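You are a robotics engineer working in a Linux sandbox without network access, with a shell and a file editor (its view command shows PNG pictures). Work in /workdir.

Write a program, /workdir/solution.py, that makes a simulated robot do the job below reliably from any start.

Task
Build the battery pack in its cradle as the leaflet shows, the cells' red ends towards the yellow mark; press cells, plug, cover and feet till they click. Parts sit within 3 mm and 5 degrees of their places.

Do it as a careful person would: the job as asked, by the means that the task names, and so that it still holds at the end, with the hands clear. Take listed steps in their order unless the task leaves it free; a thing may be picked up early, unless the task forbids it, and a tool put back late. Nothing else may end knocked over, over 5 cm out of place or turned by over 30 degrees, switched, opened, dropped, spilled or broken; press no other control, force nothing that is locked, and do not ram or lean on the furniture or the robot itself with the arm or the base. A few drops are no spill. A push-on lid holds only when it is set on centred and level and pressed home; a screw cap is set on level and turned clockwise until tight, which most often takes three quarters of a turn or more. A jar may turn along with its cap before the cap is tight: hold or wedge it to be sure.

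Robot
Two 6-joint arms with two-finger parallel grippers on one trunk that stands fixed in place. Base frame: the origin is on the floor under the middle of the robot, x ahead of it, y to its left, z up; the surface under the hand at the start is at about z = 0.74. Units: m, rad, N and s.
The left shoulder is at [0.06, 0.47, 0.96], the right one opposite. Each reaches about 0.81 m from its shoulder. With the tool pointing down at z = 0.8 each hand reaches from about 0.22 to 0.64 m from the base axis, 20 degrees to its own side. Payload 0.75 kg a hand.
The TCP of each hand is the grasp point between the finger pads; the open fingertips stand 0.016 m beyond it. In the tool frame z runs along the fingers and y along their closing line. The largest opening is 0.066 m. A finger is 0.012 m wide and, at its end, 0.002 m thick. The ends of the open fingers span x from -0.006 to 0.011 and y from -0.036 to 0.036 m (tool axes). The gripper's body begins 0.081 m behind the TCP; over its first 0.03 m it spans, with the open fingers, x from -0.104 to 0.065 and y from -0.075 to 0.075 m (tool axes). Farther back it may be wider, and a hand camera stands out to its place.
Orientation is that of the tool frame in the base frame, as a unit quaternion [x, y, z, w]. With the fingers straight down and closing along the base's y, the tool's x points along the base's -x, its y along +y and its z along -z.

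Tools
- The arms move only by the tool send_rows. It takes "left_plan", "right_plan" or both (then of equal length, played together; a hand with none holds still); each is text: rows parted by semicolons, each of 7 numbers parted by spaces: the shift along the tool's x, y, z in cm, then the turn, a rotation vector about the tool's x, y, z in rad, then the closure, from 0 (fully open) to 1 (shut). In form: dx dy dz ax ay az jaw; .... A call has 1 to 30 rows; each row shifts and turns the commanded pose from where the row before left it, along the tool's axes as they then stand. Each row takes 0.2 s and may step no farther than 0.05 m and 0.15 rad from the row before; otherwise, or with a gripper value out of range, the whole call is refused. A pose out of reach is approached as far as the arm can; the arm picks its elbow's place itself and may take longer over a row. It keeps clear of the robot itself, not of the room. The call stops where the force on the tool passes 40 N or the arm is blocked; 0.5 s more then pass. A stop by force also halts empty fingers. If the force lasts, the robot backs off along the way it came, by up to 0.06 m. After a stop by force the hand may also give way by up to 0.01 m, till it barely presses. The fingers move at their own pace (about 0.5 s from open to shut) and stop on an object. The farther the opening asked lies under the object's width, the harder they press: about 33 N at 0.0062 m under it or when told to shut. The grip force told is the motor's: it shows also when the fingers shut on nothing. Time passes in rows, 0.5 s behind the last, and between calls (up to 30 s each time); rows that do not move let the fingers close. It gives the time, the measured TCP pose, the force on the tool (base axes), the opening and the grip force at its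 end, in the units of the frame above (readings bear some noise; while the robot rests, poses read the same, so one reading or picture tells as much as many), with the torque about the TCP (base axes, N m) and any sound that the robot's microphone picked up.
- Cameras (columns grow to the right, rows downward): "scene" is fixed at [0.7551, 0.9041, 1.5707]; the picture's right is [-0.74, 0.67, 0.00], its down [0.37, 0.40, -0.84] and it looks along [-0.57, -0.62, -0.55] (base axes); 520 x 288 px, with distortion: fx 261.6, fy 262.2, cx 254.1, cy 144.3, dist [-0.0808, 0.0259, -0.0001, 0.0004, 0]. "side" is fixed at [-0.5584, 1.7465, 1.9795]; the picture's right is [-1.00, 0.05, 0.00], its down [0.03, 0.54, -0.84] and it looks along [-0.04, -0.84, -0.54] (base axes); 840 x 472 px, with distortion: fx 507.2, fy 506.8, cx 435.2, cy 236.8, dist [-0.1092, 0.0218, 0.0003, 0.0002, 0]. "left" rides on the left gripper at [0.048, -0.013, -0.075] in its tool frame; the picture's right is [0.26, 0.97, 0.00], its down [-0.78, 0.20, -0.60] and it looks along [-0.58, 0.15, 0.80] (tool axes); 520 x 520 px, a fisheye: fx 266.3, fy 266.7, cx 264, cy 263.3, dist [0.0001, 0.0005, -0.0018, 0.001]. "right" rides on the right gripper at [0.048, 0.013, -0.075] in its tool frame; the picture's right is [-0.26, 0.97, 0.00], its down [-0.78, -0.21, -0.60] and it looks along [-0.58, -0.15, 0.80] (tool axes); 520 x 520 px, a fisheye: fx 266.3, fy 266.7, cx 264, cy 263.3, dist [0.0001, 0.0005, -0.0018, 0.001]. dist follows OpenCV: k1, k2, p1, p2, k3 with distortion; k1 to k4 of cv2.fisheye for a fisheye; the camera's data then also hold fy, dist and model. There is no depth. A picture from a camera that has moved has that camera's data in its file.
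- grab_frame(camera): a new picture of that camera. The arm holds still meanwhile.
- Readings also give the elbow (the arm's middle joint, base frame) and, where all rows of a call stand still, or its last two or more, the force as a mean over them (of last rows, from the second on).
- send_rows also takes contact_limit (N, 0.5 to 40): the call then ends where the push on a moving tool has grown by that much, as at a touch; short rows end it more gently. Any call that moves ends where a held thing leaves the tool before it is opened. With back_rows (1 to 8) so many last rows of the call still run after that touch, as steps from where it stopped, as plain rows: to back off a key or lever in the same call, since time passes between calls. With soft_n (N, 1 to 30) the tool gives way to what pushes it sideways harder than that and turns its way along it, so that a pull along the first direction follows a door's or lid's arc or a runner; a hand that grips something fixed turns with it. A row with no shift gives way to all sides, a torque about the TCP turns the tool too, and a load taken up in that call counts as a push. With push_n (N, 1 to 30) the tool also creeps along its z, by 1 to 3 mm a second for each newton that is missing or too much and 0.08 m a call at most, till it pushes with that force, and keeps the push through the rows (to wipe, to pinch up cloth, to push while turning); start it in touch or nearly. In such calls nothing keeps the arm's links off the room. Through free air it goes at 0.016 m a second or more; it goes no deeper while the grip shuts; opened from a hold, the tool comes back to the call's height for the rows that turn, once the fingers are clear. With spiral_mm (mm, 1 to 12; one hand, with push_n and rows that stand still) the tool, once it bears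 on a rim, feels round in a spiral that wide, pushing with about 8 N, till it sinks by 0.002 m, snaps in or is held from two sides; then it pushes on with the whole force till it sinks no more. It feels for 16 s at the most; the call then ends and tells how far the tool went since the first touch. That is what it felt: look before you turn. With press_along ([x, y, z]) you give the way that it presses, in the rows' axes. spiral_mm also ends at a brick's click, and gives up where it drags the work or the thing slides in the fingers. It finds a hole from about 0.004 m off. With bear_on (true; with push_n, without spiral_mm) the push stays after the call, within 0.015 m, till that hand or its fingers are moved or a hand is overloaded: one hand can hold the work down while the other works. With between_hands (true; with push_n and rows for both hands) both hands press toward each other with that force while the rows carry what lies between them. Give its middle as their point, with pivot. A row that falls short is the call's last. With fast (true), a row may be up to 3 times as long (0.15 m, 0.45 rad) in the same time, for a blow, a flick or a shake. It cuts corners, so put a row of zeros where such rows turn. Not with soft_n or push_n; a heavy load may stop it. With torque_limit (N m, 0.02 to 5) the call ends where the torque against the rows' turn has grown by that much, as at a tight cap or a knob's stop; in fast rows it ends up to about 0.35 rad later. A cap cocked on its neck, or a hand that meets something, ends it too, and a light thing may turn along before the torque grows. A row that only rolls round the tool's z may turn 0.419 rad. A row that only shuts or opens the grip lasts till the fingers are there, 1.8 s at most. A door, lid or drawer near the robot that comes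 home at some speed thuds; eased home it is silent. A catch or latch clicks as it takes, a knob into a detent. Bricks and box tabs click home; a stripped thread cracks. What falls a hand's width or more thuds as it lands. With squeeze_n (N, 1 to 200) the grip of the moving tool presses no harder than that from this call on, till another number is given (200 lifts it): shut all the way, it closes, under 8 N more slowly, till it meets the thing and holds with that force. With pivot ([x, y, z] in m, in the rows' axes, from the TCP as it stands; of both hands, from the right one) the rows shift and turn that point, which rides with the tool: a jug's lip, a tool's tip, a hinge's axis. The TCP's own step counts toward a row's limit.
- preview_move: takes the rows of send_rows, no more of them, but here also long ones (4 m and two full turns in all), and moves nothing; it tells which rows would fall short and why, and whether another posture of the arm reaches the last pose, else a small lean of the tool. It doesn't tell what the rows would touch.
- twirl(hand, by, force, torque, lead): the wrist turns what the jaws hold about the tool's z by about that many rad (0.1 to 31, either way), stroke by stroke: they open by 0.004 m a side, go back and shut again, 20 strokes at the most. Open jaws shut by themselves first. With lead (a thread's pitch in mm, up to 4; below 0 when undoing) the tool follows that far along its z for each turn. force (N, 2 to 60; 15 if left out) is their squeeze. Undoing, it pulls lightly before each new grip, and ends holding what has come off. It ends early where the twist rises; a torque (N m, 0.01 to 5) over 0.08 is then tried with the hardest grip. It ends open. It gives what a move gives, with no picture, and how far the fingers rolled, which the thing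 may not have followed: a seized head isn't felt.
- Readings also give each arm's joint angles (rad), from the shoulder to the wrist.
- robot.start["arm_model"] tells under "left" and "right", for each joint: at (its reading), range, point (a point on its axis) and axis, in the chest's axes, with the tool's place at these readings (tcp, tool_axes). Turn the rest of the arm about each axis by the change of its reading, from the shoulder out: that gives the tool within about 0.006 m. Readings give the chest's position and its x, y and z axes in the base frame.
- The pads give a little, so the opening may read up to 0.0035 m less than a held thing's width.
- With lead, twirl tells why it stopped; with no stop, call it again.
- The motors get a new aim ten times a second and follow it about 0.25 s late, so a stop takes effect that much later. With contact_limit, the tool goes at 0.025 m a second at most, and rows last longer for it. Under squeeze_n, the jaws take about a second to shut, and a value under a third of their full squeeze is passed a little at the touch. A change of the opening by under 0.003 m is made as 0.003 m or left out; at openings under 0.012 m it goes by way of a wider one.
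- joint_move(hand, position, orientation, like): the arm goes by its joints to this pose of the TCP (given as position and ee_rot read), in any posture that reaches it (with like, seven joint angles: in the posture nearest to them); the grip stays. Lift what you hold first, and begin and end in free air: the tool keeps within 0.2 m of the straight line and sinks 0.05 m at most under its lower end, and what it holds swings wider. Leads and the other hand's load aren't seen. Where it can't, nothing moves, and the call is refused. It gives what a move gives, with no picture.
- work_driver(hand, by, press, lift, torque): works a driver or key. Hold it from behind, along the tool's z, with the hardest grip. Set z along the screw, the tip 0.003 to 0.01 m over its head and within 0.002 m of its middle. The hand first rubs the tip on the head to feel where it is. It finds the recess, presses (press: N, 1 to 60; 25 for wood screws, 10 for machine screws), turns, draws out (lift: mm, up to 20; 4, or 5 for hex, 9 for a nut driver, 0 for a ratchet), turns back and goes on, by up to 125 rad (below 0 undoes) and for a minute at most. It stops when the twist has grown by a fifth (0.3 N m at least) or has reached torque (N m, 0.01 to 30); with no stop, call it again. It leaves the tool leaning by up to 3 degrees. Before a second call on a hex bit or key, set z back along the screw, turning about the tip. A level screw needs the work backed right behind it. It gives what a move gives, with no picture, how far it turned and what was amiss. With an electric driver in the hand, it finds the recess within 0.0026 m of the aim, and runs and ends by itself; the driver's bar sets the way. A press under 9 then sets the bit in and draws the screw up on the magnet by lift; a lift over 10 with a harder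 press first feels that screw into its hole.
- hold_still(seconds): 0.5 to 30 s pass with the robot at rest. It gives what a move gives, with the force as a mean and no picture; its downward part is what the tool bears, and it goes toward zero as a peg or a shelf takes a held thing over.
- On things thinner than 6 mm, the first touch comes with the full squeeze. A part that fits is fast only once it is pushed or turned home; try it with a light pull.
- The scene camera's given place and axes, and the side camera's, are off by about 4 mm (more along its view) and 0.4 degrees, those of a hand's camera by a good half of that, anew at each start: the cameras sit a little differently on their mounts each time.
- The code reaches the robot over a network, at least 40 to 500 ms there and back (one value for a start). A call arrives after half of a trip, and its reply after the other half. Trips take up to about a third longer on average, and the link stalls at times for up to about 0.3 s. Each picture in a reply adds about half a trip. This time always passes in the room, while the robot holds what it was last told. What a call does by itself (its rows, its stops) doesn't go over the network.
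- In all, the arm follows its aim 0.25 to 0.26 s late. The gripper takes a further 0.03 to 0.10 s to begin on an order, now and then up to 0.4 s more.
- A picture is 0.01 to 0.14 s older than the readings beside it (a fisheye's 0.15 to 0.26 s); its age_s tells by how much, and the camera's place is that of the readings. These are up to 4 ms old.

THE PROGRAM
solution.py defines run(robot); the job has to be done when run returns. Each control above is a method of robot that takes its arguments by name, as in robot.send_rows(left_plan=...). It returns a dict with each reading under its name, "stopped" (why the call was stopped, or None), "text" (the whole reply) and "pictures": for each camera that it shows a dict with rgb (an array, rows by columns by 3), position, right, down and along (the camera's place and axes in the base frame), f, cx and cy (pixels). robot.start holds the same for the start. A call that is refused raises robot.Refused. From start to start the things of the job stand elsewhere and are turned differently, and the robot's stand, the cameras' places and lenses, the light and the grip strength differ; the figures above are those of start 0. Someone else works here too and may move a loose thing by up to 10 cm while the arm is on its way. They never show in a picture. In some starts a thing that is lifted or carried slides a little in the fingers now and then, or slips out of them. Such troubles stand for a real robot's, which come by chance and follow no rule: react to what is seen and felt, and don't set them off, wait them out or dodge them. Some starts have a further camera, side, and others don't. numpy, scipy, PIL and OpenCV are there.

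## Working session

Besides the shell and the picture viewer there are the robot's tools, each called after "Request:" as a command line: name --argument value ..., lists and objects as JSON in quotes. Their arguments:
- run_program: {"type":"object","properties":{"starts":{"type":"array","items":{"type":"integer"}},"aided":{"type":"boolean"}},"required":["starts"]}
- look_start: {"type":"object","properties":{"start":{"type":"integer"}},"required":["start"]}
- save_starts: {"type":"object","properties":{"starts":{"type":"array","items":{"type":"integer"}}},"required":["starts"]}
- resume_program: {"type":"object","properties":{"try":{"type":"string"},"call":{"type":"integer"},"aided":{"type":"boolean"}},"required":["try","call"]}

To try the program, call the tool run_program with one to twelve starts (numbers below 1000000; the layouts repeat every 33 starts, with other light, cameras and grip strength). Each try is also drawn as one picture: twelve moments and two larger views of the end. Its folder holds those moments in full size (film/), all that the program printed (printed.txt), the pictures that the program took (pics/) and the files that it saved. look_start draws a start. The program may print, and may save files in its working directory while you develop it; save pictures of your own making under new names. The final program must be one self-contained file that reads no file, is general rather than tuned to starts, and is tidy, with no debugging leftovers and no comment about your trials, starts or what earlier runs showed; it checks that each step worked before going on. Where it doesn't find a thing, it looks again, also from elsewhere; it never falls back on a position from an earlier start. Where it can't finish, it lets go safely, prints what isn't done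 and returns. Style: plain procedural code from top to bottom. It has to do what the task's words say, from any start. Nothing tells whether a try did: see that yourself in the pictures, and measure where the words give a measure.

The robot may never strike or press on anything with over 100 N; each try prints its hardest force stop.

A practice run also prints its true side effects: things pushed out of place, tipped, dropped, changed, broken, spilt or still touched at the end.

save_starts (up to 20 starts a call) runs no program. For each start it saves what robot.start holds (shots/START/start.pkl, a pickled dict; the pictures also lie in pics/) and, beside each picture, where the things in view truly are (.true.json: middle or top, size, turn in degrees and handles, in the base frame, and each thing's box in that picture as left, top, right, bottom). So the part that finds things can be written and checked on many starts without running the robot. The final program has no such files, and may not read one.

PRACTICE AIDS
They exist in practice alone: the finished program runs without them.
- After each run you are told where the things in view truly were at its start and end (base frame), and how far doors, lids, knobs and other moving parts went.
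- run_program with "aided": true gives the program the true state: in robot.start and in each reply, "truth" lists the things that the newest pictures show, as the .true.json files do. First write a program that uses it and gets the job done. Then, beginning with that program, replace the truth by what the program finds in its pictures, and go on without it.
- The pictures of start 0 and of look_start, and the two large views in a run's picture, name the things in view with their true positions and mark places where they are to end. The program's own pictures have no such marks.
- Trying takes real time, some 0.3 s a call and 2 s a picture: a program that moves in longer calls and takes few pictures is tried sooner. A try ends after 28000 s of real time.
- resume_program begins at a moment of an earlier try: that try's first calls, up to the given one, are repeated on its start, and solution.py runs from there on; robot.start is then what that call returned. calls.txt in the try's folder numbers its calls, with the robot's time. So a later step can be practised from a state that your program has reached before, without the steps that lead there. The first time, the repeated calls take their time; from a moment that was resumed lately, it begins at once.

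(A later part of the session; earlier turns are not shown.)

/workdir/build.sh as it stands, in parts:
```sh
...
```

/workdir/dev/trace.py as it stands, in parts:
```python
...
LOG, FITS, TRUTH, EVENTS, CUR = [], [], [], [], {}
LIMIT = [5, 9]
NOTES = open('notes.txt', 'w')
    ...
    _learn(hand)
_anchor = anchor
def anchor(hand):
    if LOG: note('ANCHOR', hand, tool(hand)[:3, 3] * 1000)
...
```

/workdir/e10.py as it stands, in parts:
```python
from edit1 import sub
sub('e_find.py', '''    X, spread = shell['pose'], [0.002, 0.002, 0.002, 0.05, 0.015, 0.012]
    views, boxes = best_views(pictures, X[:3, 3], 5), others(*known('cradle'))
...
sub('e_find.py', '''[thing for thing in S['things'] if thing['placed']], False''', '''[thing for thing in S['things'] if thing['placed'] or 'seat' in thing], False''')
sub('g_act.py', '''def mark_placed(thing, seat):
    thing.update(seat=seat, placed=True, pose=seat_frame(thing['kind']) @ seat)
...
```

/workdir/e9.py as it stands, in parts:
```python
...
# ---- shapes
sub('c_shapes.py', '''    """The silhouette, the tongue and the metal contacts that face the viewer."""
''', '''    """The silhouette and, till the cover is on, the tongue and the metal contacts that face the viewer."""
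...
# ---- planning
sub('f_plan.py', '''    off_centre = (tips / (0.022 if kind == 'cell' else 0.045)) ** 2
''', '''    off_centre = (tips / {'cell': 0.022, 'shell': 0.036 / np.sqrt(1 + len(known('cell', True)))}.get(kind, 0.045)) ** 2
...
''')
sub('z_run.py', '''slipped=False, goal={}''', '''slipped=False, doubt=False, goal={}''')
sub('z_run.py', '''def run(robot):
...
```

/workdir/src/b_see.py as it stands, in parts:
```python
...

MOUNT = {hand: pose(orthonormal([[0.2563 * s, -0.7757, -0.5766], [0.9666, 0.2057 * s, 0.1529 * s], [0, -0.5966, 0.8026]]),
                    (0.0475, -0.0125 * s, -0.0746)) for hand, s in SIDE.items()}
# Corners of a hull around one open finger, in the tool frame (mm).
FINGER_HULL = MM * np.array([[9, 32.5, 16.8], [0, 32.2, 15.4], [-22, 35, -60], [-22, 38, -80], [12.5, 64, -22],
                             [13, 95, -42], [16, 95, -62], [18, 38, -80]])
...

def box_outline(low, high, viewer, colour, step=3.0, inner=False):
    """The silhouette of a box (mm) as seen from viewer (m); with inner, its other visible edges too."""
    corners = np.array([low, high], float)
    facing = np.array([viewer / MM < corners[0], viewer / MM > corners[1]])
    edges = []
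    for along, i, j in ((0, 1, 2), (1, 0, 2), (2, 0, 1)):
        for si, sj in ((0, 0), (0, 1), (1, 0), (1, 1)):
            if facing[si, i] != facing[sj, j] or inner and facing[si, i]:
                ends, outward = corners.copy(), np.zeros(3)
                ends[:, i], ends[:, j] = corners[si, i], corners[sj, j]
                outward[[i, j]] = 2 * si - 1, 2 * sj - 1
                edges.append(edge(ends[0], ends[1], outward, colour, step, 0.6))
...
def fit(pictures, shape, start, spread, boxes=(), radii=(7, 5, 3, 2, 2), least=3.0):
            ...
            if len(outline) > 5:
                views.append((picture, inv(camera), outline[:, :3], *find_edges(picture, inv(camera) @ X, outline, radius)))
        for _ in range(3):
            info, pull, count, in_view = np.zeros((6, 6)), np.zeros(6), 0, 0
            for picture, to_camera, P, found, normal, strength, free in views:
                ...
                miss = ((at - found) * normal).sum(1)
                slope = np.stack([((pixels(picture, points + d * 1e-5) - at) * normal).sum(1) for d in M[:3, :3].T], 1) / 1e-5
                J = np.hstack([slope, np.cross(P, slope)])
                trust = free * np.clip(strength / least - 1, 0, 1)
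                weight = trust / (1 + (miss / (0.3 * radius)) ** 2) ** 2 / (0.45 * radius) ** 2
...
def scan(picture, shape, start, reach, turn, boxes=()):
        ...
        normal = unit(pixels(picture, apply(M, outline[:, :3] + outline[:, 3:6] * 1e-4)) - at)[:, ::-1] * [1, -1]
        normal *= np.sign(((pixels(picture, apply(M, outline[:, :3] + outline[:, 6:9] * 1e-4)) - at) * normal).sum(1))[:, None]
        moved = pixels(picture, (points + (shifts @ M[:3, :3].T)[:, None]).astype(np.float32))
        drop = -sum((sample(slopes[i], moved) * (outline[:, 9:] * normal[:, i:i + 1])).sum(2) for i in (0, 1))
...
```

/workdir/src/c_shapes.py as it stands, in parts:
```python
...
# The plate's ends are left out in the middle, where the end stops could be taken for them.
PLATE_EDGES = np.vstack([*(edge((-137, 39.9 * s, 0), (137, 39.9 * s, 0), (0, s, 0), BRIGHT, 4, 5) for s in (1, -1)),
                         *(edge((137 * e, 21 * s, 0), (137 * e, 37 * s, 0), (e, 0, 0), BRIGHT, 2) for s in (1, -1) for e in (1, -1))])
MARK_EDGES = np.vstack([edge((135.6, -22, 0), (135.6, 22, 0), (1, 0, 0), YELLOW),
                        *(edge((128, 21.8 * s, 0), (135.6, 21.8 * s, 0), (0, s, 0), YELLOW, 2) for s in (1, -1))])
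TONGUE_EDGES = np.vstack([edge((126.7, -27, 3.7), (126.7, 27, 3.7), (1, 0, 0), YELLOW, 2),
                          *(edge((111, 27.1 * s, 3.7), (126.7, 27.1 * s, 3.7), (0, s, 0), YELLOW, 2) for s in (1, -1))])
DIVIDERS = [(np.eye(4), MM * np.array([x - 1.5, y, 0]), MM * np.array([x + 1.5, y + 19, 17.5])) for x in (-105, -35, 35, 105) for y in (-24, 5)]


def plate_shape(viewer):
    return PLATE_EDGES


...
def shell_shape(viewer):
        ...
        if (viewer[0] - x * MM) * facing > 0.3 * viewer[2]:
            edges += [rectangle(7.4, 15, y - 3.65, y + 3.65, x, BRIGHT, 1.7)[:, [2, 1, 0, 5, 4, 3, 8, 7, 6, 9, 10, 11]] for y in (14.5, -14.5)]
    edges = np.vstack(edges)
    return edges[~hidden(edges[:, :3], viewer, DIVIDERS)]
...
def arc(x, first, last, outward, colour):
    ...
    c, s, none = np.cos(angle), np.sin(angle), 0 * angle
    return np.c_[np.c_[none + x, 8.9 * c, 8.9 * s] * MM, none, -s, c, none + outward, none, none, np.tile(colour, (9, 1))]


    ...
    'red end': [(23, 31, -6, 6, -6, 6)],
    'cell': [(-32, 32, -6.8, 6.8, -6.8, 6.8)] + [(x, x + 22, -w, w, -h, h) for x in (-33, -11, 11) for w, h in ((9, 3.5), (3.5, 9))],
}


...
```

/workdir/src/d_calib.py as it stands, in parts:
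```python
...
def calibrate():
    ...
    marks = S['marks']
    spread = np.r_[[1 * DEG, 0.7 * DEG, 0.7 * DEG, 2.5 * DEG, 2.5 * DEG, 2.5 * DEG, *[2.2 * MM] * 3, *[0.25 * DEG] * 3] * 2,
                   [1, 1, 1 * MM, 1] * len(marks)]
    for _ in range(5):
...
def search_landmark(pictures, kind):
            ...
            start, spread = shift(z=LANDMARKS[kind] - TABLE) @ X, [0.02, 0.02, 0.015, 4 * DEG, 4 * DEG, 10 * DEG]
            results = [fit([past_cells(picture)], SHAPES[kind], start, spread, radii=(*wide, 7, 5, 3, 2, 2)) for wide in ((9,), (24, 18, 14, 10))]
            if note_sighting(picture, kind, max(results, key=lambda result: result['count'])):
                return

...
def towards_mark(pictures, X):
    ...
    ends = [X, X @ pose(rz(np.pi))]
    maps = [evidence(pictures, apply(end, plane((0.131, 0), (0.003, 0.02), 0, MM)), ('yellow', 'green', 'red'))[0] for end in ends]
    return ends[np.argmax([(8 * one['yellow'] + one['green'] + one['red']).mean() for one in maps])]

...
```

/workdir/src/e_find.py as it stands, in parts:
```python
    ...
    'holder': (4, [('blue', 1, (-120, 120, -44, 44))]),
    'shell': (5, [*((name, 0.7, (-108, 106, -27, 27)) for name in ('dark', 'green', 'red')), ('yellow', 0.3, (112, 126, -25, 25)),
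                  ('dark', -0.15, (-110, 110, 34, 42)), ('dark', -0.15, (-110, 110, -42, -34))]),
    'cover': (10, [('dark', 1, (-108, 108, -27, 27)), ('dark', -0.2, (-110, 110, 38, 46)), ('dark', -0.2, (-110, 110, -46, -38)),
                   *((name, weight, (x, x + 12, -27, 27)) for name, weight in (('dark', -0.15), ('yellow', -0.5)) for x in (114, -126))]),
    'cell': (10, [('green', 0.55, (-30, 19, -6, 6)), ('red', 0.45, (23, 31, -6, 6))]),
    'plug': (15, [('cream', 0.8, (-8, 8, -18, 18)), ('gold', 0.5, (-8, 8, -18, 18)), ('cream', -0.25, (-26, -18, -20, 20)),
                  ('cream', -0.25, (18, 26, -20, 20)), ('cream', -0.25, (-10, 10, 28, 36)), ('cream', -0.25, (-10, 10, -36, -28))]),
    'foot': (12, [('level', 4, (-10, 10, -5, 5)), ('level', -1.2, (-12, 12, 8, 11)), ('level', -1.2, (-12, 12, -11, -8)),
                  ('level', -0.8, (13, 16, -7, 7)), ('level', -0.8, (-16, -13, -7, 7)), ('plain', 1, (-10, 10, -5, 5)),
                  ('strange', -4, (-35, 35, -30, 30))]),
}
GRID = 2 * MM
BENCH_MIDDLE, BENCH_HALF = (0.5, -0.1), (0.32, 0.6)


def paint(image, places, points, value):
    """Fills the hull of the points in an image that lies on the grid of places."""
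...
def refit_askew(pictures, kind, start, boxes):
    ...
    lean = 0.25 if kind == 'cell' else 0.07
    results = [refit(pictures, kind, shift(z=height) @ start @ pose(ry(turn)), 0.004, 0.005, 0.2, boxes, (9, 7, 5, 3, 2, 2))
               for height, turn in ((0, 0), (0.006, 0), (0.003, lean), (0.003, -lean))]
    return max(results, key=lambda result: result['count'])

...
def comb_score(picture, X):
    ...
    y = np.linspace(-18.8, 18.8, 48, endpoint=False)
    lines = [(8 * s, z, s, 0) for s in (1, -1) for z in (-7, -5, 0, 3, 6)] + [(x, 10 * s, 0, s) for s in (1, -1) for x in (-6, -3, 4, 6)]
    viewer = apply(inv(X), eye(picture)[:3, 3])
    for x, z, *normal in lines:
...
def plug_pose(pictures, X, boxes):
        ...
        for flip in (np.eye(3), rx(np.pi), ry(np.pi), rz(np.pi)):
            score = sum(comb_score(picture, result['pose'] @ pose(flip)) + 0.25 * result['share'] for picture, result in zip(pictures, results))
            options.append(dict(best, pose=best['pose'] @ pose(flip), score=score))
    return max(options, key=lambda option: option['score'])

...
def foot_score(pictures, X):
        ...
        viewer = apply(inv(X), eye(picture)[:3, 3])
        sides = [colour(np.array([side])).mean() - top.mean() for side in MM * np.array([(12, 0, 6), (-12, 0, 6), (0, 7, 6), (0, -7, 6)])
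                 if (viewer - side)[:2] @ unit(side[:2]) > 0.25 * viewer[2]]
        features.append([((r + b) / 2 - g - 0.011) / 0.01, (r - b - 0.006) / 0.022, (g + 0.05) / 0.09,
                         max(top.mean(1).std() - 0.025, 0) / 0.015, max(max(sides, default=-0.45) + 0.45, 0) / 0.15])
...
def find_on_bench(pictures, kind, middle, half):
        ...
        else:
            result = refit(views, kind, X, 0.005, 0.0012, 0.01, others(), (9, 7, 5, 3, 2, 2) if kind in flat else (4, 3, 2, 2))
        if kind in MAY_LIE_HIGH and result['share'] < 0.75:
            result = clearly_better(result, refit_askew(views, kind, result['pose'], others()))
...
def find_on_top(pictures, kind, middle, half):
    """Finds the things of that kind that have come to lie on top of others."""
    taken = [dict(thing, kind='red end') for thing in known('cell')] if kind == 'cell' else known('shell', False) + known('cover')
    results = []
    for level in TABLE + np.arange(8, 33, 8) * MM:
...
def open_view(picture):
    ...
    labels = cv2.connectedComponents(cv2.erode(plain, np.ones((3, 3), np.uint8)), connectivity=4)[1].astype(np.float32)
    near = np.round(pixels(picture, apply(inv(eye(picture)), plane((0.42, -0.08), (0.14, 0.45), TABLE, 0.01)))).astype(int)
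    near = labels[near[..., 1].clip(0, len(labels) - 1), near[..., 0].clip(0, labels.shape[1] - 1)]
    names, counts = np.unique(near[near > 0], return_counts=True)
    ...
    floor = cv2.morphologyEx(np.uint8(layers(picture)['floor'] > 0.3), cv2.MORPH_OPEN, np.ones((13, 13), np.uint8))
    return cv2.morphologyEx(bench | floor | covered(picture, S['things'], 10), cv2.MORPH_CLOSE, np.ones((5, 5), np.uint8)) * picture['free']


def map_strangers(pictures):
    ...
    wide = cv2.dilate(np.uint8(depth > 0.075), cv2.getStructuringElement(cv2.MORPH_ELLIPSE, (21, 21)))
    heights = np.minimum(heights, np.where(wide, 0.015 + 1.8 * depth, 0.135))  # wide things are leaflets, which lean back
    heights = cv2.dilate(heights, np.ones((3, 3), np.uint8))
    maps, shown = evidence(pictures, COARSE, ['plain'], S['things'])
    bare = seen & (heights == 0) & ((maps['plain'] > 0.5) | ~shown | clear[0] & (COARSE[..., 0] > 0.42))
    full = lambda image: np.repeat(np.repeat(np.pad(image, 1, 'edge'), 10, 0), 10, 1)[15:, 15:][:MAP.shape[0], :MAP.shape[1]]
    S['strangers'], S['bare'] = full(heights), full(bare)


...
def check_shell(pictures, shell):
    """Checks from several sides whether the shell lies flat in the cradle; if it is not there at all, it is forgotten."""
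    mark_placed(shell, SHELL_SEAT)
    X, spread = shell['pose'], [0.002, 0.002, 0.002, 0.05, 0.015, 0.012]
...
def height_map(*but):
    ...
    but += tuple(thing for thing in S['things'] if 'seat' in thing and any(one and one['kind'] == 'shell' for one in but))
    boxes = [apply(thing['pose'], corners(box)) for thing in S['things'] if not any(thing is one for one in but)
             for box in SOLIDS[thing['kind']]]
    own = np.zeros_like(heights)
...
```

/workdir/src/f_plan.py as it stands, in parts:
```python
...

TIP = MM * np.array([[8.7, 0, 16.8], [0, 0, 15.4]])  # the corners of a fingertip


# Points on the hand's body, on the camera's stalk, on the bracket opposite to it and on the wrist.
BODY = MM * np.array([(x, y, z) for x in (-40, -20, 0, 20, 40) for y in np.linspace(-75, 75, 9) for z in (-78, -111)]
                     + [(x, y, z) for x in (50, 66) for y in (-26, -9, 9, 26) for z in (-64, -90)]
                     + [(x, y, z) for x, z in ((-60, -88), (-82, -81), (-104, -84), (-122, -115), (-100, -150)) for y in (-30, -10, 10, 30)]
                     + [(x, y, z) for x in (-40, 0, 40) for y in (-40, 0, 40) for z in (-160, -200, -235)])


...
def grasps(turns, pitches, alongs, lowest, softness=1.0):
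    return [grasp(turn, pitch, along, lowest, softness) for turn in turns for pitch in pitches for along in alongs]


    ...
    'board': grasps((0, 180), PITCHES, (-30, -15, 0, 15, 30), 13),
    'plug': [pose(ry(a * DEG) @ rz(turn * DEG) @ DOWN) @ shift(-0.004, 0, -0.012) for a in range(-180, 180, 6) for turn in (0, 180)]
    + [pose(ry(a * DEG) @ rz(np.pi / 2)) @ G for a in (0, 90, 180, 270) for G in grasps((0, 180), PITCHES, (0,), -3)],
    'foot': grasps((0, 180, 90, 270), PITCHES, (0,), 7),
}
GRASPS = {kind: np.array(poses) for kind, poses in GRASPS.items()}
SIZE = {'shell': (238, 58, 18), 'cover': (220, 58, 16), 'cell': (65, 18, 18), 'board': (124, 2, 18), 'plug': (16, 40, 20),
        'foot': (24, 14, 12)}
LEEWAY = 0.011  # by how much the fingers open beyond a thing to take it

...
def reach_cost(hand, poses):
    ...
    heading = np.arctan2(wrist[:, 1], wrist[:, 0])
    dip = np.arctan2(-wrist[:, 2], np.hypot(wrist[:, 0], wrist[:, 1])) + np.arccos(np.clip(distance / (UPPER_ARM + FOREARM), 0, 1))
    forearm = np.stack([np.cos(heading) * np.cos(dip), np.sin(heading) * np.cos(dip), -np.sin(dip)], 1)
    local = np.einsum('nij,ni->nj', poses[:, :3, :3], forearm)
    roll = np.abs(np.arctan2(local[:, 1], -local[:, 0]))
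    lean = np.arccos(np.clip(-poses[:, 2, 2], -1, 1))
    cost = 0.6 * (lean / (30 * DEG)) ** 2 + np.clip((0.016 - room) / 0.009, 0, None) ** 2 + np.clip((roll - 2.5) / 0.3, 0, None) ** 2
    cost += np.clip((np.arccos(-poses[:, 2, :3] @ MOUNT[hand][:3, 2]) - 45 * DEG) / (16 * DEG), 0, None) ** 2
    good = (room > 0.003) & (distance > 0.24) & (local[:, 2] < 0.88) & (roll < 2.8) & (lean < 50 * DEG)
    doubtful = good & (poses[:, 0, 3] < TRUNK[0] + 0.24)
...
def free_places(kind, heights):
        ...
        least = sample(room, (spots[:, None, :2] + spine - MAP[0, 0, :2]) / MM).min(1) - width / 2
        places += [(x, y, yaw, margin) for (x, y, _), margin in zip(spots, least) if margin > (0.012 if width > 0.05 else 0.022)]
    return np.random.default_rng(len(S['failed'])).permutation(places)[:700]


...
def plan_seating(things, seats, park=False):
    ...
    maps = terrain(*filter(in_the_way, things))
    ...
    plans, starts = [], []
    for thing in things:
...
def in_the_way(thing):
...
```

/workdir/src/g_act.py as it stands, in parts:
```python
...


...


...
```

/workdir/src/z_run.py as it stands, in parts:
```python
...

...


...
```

```bash
cd /workdir && cp solution.py /tmp/before_tidy.py && python3 - <<'E'
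from edit1 import sub
def s(f,a,b): sub(f,a,b)
s('b_see.py','''MOUNT = {hand: pose(orthonormal([[0.2563 * s, -0.7757, -0.5766], [0.9666, 0.2057 * s, 0.1529 * s], [0, -0.5966, 0.8026]]),
''','''MOUNT = {hand: pose(orthonormal([[0.2563 * s, -0.7757, -0.5766],
                                 [0.9666, 0.2057 * s, 0.1529 * s],
                                 [0, -0.5966, 0.8026]]),
''')
s('b_see.py','''                views.append((picture, inv(camera), outline[:, :3], *find_edges(picture, inv(camera) @ X, outline, radius)))
''','''                views.append((picture, inv(camera), outline[:, :3],
                              *find_edges(picture, inv(camera) @ X, outline, radius)))
''')
s('b_see.py','''                slope = np.stack([((pixels(picture, points + d * 1e-5) - at) * normal).sum(1) for d in M[:3, :3].T], 1) / 1e-5
''','''                slope = np.stack([((pixels(picture, points + d * 1e-5) - at) * normal).sum(1)
                                  for d in M[:3, :3].T], 1) / 1e-5
''')
s('b_see.py','''        normal *= np.sign(((pixels(picture, apply(M, outline[:, :3] + outline[:, 6:9] * 1e-4)) - at) * normal).sum(1))[:, None]
''','''        outward = pixels(picture, apply(M, outline[:, :3] + outline[:, 6:9] * 1e-4)) - at
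        normal *= np.sign((outward * normal).sum(1))[:, None]
''')
s('b_see.py','''    corners = np.array([low, high], float)
    facing = np.array([viewer / MM < corners[0], viewer / MM > corners[1]])
    edges = []
    for along, i, j in ((0, 1, 2), (1, 0, 2), (2, 0, 1)):
''','''    limits = np.array([low, high], float)
    facing = np.array([viewer / MM < limits[0], viewer / MM > limits[1]])
    edges = []
    for i, j in ((1, 2), (0, 2), (0, 1)):
''')
s('b_see.py','''            if facing[si, i] != facing[sj, j] or inner and facing[si, i]:
                ends, outward = corners.copy(), np.zeros(3)
                ends[:, i], ends[:, j] = corners[si, i], corners[sj, j]
''','''            if facing[si, i] != facing[sj, j]:
                ends, outward = limits.copy(), np.zeros(3)
                ends[:, i], ends[:, j] = limits[si, i], limits[sj, j]
''')
s('b_see.py','''def box_outline(low, high, viewer, colour, step=3.0, inner=False):
    """The silhouette of a box (mm) as seen from viewer (m); with inner, its other visible edges too."""
''','''def box_outline(low, high, viewer, colour, step=3.0):
    """The silhouette of a box (mm) as seen from viewer (m)."""
''')
s('c_shapes.py','''PLATE_EDGES = np.vstack([*(edge((-137, 39.9 * s, 0), (137, 39.9 * s, 0), (0, s, 0), BRIGHT, 4, 5) for s in (1, -1)),
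                         *(edge((137 * e, 21 * s, 0), (137 * e, 37 * s, 0), (e, 0, 0), BRIGHT, 2) for s in (1, -1) for e in (1, -1))])
''','''PLATE_EDGES = np.vstack([*(edge((-137, 39.9 * s, 0), (137, 39.9 * s, 0), (0, s, 0), BRIGHT, 4, 5) for s in (1, -1)),
                         *(edge((137 * e, 21 * s, 0), (137 * e, 37 * s, 0), (e, 0, 0), BRIGHT, 2)
                           for s in (1, -1) for e in (1, -1))])
''')
s('c_shapes.py','''DIVIDERS = [(np.eye(4), MM * np.array([x - 1.5, y, 0]), MM * np.array([x + 1.5, y + 19, 17.5])) for x in (-105, -35, 35, 105) for y in (-24, 5)]
''','''DIVIDERS = [(np.eye(4), MM * np.array([x - 1.5, y, 0]), MM * np.array([x + 1.5, y + 19, 17.5]))
            for x in (-105, -35, 35, 105) for y in (-24, 5)]
''')
s('c_shapes.py','''            edges += [rectangle(7.4, 15, y - 3.65, y + 3.65, x, BRIGHT, 1.7)[:, [2, 1, 0, 5, 4, 3, 8, 7, 6, 9, 10, 11]] for y in (14.5, -14.5)]
''','''            edges += [rectangle(7.4, 15, y - 3.65, y + 3.65, x, BRIGHT, 1.7)[:, X_FOR_Z] for y in (14.5, -14.5)]
''')
s('c_shapes.py','''

def plate_shape(viewer):''','''X_FOR_Z = [2, 1, 0, 5, 4, 3, 8, 7, 6, 9, 10, 11]  # the columns of an outline, with x and z swapped


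def plate_shape(viewer):''')
s('c_shapes.py','''    return np.c_[np.c_[none + x, 8.9 * c, 8.9 * s] * MM, none, -s, c, none + outward, none, none, np.tile(colour, (9, 1))]
''','''    places = np.c_[none + x, 8.9 * c, 8.9 * s] * MM
    return np.c_[places, none, -s, c, none + outward, none, none, np.tile(colour, (9, 1))]
''')
s('c_shapes.py','''    'cell': [(-32, 32, -6.8, 6.8, -6.8, 6.8)] + [(x, x + 22, -w, w, -h, h) for x in (-33, -11, 11) for w, h in ((9, 3.5), (3.5, 9))],
''','''    'cell': [(-32, 32, -6.8, 6.8, -6.8, 6.8)] + [
        (x, x + 22, -w, w, -h, h) for x in (-33, -11, 11) for w, h in ((9, 3.5), (3.5, 9))],
''')
s('d_calib.py','''    spread = np.r_[[1 * DEG, 0.7 * DEG, 0.7 * DEG, 2.5 * DEG, 2.5 * DEG, 2.5 * DEG, *[2.2 * MM] * 3, *[0.25 * DEG] * 3] * 2,
''','''    spread = np.r_[[1 * DEG, *[0.7 * DEG] * 2, *[2.5 * DEG] * 3, *[2.2 * MM] * 3, *[0.25 * DEG] * 3] * 2,
''')
s('d_calib.py','''            results = [fit([past_cells(picture)], SHAPES[kind], start, spread, radii=(*wide, 7, 5, 3, 2, 2)) for wide in ((9,), (24, 18, 14, 10))]
''','''            results = [fit([past_cells(picture)], SHAPES[kind], start, spread, radii=(*wide, 7, 5, 3, 2, 2))
                       for wide in ((9,), (24, 18, 14, 10))]
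''')
s('d_calib.py','''    maps = [evidence(pictures, apply(end, plane((0.131, 0), (0.003, 0.02), 0, MM)), ('yellow', 'green', 'red'))[0] for end in ends]
''','''    mark = plane((0.131, 0), (0.003, 0.02), 0, MM)
    maps = [evidence(pictures, apply(end, mark), ('yellow', 'green', 'red'))[0] for end in ends]
''')
a=open('src/e_find.py').read(); i=a.index("    'shell': (5, ["); j=a.index("}\nGRID")
s('e_find.py',a[i:j],'''    'shell': (5, [*((name, 0.7, (-108, 106, -27, 27)) for name in ('dark', 'green', 'red')),
                  ('yellow', 0.3, (112, 126, -25, 25)),
                  ('dark', -0.15, (-110, 110, 34, 42)), ('dark', -0.15, (-110, 110, -42, -34))]),
    'cover': (10, [('dark', 1, (-108, 108, -27, 27)),
                   ('dark', -0.2, (-110, 110, 38, 46)), ('dark', -0.2, (-110, 110, -46, -38)),
                   *((name, weight, (x, x + 12, -27, 27))
                     for name, weight in (('dark', -0.15), ('yellow', -0.5)) for x in (114, -126))]),
    'cell': (10, [('green', 0.55, (-30, 19, -6, 6)), ('red', 0.45, (23, 31, -6, 6))]),
    'plug': (15, [('cream', 0.8, (-8, 8, -18, 18)), ('gold', 0.5, (-8, 8, -18, 18)),
                  ('cream', -0.25, (-26, -18, -20, 20)), ('cream', -0.25, (18, 26, -20, 20)),
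                  ('cream', -0.25, (-10, 10, 28, 36)), ('cream', -0.25, (-10, 10, -36, -28))]),
    'foot': (12, [('level', 4, (-10, 10, -5, 5)),
                  ('level', -1.2, (-12, 12, 8, 11)), ('level', -1.2, (-12, 12, -11, -8)),
                  ('level', -0.8, (13, 16, -7, 7)), ('level', -0.8, (-16, -13, -7, 7)),
                  ('plain', 1, (-10, 10, -5, 5)), ('strange', -4, (-35, 35, -30, 30))]),
''')
s('e_find.py','''    results = [refit(pictures, kind, shift(z=height) @ start @ pose(ry(turn)), 0.004, 0.005, 0.2, boxes, (9, 7, 5, 3, 2, 2))
               for height, turn in ((0, 0), (0.006, 0), (0.003, lean), (0.003, -lean))]
''','''    starts = [shift(z=height) @ start @ pose(ry(turn))
              for height, turn in ((0, 0), (0.006, 0), (0.003, lean), (0.003, -lean))]
    results = [refit(pictures, kind, X, 0.004, 0.005, 0.2, boxes, (9, 7, 5, 3, 2, 2)) for X in starts]
''')
s('e_find.py','''    lines = [(8 * s, z, s, 0) for s in (1, -1) for z in (-7, -5, 0, 3, 6)] + [(x, 10 * s, 0, s) for s in (1, -1) for x in (-6, -3, 4, 6)]
''','''    lines = ([(8 * s, z, s, 0) for s in (1, -1) for z in (-7, -5, 0, 3, 6)]
             + [(x, 10 * s, 0, s) for s in (1, -1) for x in (-6, -3, 4, 6)])
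''')
s('e_find.py','''            score = sum(comb_score(picture, result['pose'] @ pose(flip)) + 0.25 * result['share'] for picture, result in zip(pictures, results))
''','''            score = sum(comb_score(picture, result['pose'] @ pose(flip)) + 0.25 * result['share']
                        for picture, result in zip(pictures, results))
''')
s('e_find.py','''        sides = [colour(np.array([side])).mean() - top.mean() for side in MM * np.array([(12, 0, 6), (-12, 0, 6), (0, 7, 6), (0, -7, 6)])
''','''        sides = [colour(np.array([side])).mean() - top.mean()
                 for side in MM * np.array([(12, 0, 6), (-12, 0, 6), (0, 7, 6), (0, -7, 6)])
''')
s('e_find.py','''            result = refit(views, kind, X, 0.005, 0.0012, 0.01, others(), (9, 7, 5, 3, 2, 2) if kind in flat else (4, 3, 2, 2))
''','''            radii = (9, 7, 5, 3, 2, 2) if kind in flat else (4, 3, 2, 2)
            result = refit(views, kind, X, 0.005, 0.0012, 0.01, others(), radii)
''')
s('e_find.py','''    taken = [dict(thing, kind='red end') for thing in known('cell')] if kind == 'cell' else known('shell', False) + known('cover')
''','''    red_ends = [dict(thing, kind='red end') for thing in known('cell')]
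    taken = red_ends if kind == 'cell' else known('shell', False) + known('cover')
''')
s('e_find.py','''    near = np.round(pixels(picture, apply(inv(eye(picture)), plane((0.42, -0.08), (0.14, 0.45), TABLE, 0.01)))).astype(int)
''','''    middle = plane((0.42, -0.08), (0.14, 0.45), TABLE, 0.01)
    near = np.round(pixels(picture, apply(inv(eye(picture)), middle))).astype(int)
''')
s('e_find.py','''    return cv2.morphologyEx(bench | floor | covered(picture, S['things'], 10), cv2.MORPH_CLOSE, np.ones((5, 5), np.uint8)) * picture['free']
''','''    mask = bench | floor | covered(picture, S['things'], 10)
    return cv2.morphologyEx(mask, cv2.MORPH_CLOSE, np.ones((5, 5), np.uint8)) * picture['free']
''')
s('e_find.py','''    heights = np.minimum(heights, np.where(wide, 0.015 + 1.8 * depth, 0.135))  # wide things are leaflets, which lean back
''','''    heights = np.minimum(heights, np.where(wide, 0.015 + 1.8 * depth, 0.135))  # wide things are leaning leaflets
''')
s('e_find.py','''    full = lambda image: np.repeat(np.repeat(np.pad(image, 1, 'edge'), 10, 0), 10, 1)[15:, 15:][:MAP.shape[0], :MAP.shape[1]]
    S['strangers'], S['bare'] = full(heights), full(bare)
''','''    for key, image in (('strangers', heights), ('bare', bare)):
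        S[key] = np.repeat(np.repeat(np.pad(image, 1, 'edge'), 10, 0), 10, 1)[15:, 15:][:MAP.shape[0], :MAP.shape[1]]
''')
s('e_find.py','''    """Checks from several sides whether the shell lies flat in the cradle; if it is not there at all, it is forgotten."""
''','''    """Checks from several sides whether the shell lies flat in the cradle; if it is not there, it is forgotten."""
''')
s('e_find.py','''    boxes = [apply(thing['pose'], corners(box)) for thing in S['things'] if not any(thing is one for one in but)
''','''    boxes = [apply(thing['pose'], corners(box)) for thing in S['things'] if not any(thing is one for one in but)
''')
s('f_plan.py','''BODY = MM * np.array([(x, y, z) for x in (-40, -20, 0, 20, 40) for y in np.linspace(-75, 75, 9) for z in (-78, -111)]
                     + [(x, y, z) for x in (50, 66) for y in (-26, -9, 9, 26) for z in (-64, -90)]
                     + [(x, y, z) for x, z in ((-60, -88), (-82, -81), (-104, -84), (-122, -115), (-100, -150)) for y in (-30, -10, 10, 30)]
''','''BODY = MM * np.array([(x, y, z) for x in (-40, -20, 0, 20, 40) for y in np.linspace(-75, 75, 9) for z in (-78, -111)]
                     + [(x, y, z) for x in (50, 66) for y in (-26, -9, 9, 26) for z in (-64, -90)]
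                     + [(x, y, z) for x, z in ((-60, -88), (-82, -81), (-104, -84), (-122, -115), (-100, -150))
                        for y in (-30, -10, 10, 30)]
''')
s('f_plan.py','''# the corners of a fingertip


# Points on''','''# the corners of a fingertip
# Points on''')
s('f_plan.py','''    'plug': [pose(ry(a * DEG) @ rz(turn * DEG) @ DOWN) @ shift(-0.004, 0, -0.012) for a in range(-180, 180, 6) for turn in (0, 180)]
    + [pose(ry(a * DEG) @ rz(np.pi / 2)) @ G for a in (0, 90, 180, 270) for G in grasps((0, 180), PITCHES, (0,), -3)],
''','''    'plug': np.array([pose(ry(a * DEG) @ rz(turn * DEG) @ DOWN) @ shift(-0.004, 0, -0.012)
                      for a in range(-180, 180, 6) for turn in (0, 180)]
                     + [pose(ry(a * DEG) @ rz(np.pi / 2)) @ G
                        for a in (0, 90, 180, 270) for G in grasps((0, 180), PITCHES, (0,), -3)]),
''')
s('f_plan.py','''    return [grasp(turn, pitch, along, lowest, softness) for turn in turns for pitch in pitches for along in alongs]
''','''    return np.array([grasp(turn, pitch, along, lowest, softness)
                     for turn in turns for pitch in pitches for along in alongs])
''')
s('f_plan.py','''GRASPS = {kind: np.array(poses) for kind, poses in GRASPS.items()}
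SIZE = {'shell': (238, 58, 18), 'cover': (220, 58, 16), 'cell': (65, 18, 18), 'board': (124, 2, 18), 'plug': (16, 40, 20),
        'foot': (24, 14, 12)}
''','''SIZE = {'shell': (238, 58, 18), 'cover': (220, 58, 16), 'cell': (65, 18, 18), 'board': (124, 2, 18),
        'plug': (16, 40, 20), 'foot': (24, 14, 12)}
''')
s('g_act.py','''list(place @ np.array(poses))''','''place @ poses''')
s('f_plan.py','''    dip = np.arctan2(-wrist[:, 2], np.hypot(wrist[:, 0], wrist[:, 1])) + np.arccos(np.clip(distance / (UPPER_ARM + FOREARM), 0, 1))
''','''    dip = np.arctan2(-wrist[:, 2], np.hypot(wrist[:, 0], wrist[:, 1]))
    dip += np.arccos(np.clip(distance / (UPPER_ARM + FOREARM), 0, 1))
''')
s('f_plan.py','''    cost = 0.6 * (lean / (30 * DEG)) ** 2 + np.clip((0.016 - room) / 0.009, 0, None) ** 2 + np.clip((roll - 2.5) / 0.3, 0, None) ** 2
''','''    cost = 0.6 * (lean / (30 * DEG)) ** 2 + np.clip((0.016 - room) / 0.009, 0, None) ** 2
    cost += np.clip((roll - 2.5) / 0.3, 0, None) ** 2
''')
s('f_plan.py','''        places += [(x, y, yaw, margin) for (x, y, _), margin in zip(spots, least) if margin > (0.012 if width > 0.05 else 0.022)]
''','''        places += [(x, y, yaw, margin) for (x, y, _), margin in zip(spots, least)
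                   if margin > (0.012 if width > 0.05 else 0.022)]
''')
s('f_plan.py','''    puts = [put_costs(kind, variants(kind, seat, SEAT_ROLLS, True), maps, 2.5 if kind == 'shell' else 1.5) for seat in seats]
''','''    weight = 2.5 if kind == 'shell' else 1.5
    puts = [put_costs(kind, variants(kind, seat, SEAT_ROLLS, True), maps, weight) for seat in seats]
''')
s('f_plan.py','''        plans += [dict(best_move(kind, picks, put), thing=thing, seat=i, spot=False) for i, put in enumerate(puts) if not park]
''','''        if not park:
            plans += [dict(best_move(kind, picks, put), thing=thing, seat=i, spot=False) for i, put in enumerate(puts)]
''')
s('f_plan.py','''    best = min(plans, key=lambda plan: plan['cost'] - ease[plan['seat']], default={'cost': np.inf, 'seat': 0, 'spot': False})
''','''    best = min(plans, key=lambda plan: plan['cost'] - ease[plan['seat']],
               default={'cost': np.inf, 'seat': 0, 'spot': False})
''')
s('f_plan.py','''    line = apply(inv(S['cradle']) @ thing['pose'], np.linspace(-1, 1, 9)[:, None] * [SOLIDS[thing['kind']][0][1] * MM, 0, 0])
''','''    spine = np.linspace(-1, 1, 9)[:, None] * [SOLIDS[thing['kind']][0][1] * MM, 0, 0]
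    line = apply(inv(S['cradle']) @ thing['pose'], spine)
''')
s('g_act.py','''    raised = [pulled_in(hand, shift(z=height - M[2, 3]) @ M) for M, height in zip(path, z)]
    first, last = (raised[:1] * 2 * int(z[0] - path[0, 2, 3] > 0.004)), (raised[-1:] * int(z[-1] - goal[2, 3] > 0.004))
    return move(hand, *first, *raised[1:-1][::1 if held else 2], *last * 2, goal)
''','''    high = [pulled_in(hand, shift(z=height - M[2, 3]) @ M) for M, height in zip(path, z)]
    first = high[:1] * 2 if z[0] - path[0, 2, 3] > 0.004 else []
    last = high[-1:] * 2 if z[-1] - goal[2, 3] > 0.004 else []
    return move(hand, *first, *high[1:-1][::1 if held else 2], *last, goal)
''')
s('g_act.py','''    options = {hand: [view_pose(hand, point, distance, yaw * DEG, tilt) for distance in (0.16, 0.22) for yaw in range(0, 360, 30)
                      for tilt in (0, 16)] for hand in HANDS}
''','''    options = {hand: [view_pose(hand, point, distance, yaw * DEG, tilt)
                      for distance in (0.16, 0.22) for yaw in range(0, 360, 30) for tilt in (0, 16)] for hand in HANDS}
''')
s('g_act.py','''        options = {hand: [other for other in options[hand] if np.linalg.norm(((other - M) @ mount(hand))[:2, 3]) > 0.05]}
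''','''        options = {hand: [other for other in options[hand]
                          if np.linalg.norm(((other - M) @ mount(hand))[:2, 3]) > 0.05]}
''')
s('g_act.py','''    """Where this picture has that frame, or None if the shell is gone. It keeps track of the shell's play in the cradle."""
''','''    """Where this picture has the frame of that kind's seats, or None if the shell is gone.

    It keeps track of the shell's play in the cradle."""
''')
s('g_act.py','''        if not thing.get('checked') and lies_in_seat(kind, relative_to_seat(kind, seat_frame(kind) @ seat, thing['pose']), 0.006):
''','''        offset = relative_to_seat(kind, seat_frame(kind) @ seat, thing['pose'])
        if not thing.get('checked') and lies_in_seat(kind, offset, 0.006):
''')
s('z_run.py','''        cells = [cell for cell in known('cell', False) if in_the_way(cell)] or [cell for cell in known('cell', False) if far(cell)]
''','''        loose = known('cell', False)
        cells = [cell for cell in loose if in_the_way(cell)] or [cell for cell in loose if far(cell)]
''')
s('z_run.py','''    plan = plan_seating([thing for thing in loose if in_the_way(thing)] or loose, [seat_frame(kind) @ seat for seat in seats])
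''','''    first = [thing for thing in loose if in_the_way(thing)] or loose
    plan = plan_seating(first, [seat_frame(kind) @ seat for seat in seats])
''')
s('z_run.py','''STEPS = (('the shell', 'shell', [SHELL_SEAT]), ('the far row of cells', 'cell', FAR_ROW), ('the near row of cells', 'cell', NEAR_ROW),
         ('the board', 'board', [BOARD_SEAT]), ('the plug', 'plug', [PLUG_SEAT]), ('the cover', 'cover', [COVER_SEAT]),
         ('the feet', 'foot', FOOT_SEATS))
''','''STEPS = (('the shell', 'shell', [SHELL_SEAT]),
         ('the far row of cells', 'cell', FAR_ROW),
         ('the near row of cells', 'cell', NEAR_ROW),
         ('the board', 'board', [BOARD_SEAT]),
         ('the plug', 'plug', [PLUG_SEAT]),
         ('the cover', 'cover', [COVER_SEAT]),
         ('the feet', 'foot', FOOT_SEATS))
''')
E
./build.sh; grep -n '.\{121,\}' src/*.py | cut -c1-200; grep -n "inner" src/*.py
```

```text
src/e_find.py:331:    but += tuple(thing for thing in S['things'] if 'seat' in thing and any(one and one['kind'] == 'shell' for one in but))
```

```bash
cd /workdir && python3 - <<'E'
from edit1 import sub
sub('e_find.py','''    but += tuple(thing for thing in S['things'] if 'seat' in thing and any(one and one['kind'] == 'shell' for one in but))
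''','''    if any(one and one['kind'] == 'shell' for one in but):
        but += tuple(thing for thing in S['things'] if 'seat' in thing)
''')
E
cat >> tsmoke.py <<'E'
h=0
for t in S['things']: h+=t['pose'].sum()
print('hash',round(h,9),S['strangers'].sum(),S['bare'].sum())
for k,seats in (('cell',lib.FAR_ROW),('plug',[lib.PLUG_SEAT]),('foot',lib.FOOT_SEATS),('board',[lib.BOARD_SEAT])):
    p=lib.plan_seating(lib.known(k),[lib.seat_frame('shell')@lib.SHELL_SEAT@s for s in seats]); print(k,round(p['cost'],7),p['hand'],p['spot'])
lib.move=lambda hand,*t,**k: print('move',len(t),round(sum(M.sum() for M in t),8)) or True
S['reading'].update(start)
lib.travel('right',lib.shift(z=0.02)@p['from']@p['grasp']); lib.travel('left',lib.rest_pose('left'))
lib.go_to_rest=lambda h:None; lib.settle=lambda *a,**k:False; lib.rise=lambda *a:None
print(lib.press_with_fingertips(lib.known('cover')[0],lib.known('cover')[0]['pose']))
lib.look=lambda h:None
print(len(lib.close_views(lib.known('plug')[0]['pose'][:3,3],2)), lib.fill_from_near('cell',lib.FAR_ROW[0]))
E
./build.sh; ./py tsmoke.py runs/034_start126 > /tmp/new.txt 2>&1; cp /tmp/before_tidy.py lib.py;  ./py tsmoke.py runs/034_start126 > /tmp/old.txt 2>&1; ./build.sh; diff /tmp/old.txt /tmp/new.txt; cat /tmp/new.txt
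```

```text
1c1
< True {'holder': 1, 'shell': 1, 'cover': 1, 'cell': 6, 'board': 1, 'plug': 1, 'foot': 2} 36.60810605
---
> True {'holder': 1, 'shell': 1, 'cover': 1, 'cell': 6, 'board': 1, 'plug': 1, 'foot': 2} 37.251636758
True {'holder': 1, 'shell': 1, 'cover': 1, 'cell': 6, 'board': 1, 'plug': 1, 'foot': 2} 37.251636758
0.43457165811853377 left
hash 44.898464246 51730.27 488010
cell 0.0007902 left False
plug 12.144209 right True
foot 2.1648332 right True
board 0.1690888 left False
move 18 47.27323701
move 15 23.1672284
move 15 1.81539631
move 14 -0.38165734
False
move 12 12.49891954
move 12 -5.21521329
2 False
```

```bash
cd /workdir && cp -r src bak/src_035 && python3 - <<'E'
s=open('dev/trace.py').read()
s=s.replace("_anchor = anchor\n","""_jaw = set_jaw
def set_jaw(hand, width, **k):
    r = _jaw(hand, width, **k)
    if width > 0: note(' jaw', f"{width * 1000:.1f} {opening(hand) * 1000:.1f}")
    if width > 0.024 and opening(hand) < S['jaw'][hand] - 0.0015: EVENTS.append('stall')
    return r
_anchor = anchor
""",1).replace("LIMIT = [5, 9]","LIMIT = [8, 16]")
open('dev/trace.py','w').write(s)
E
./build.sh dev/trace.py
```

```text
(no output)
```

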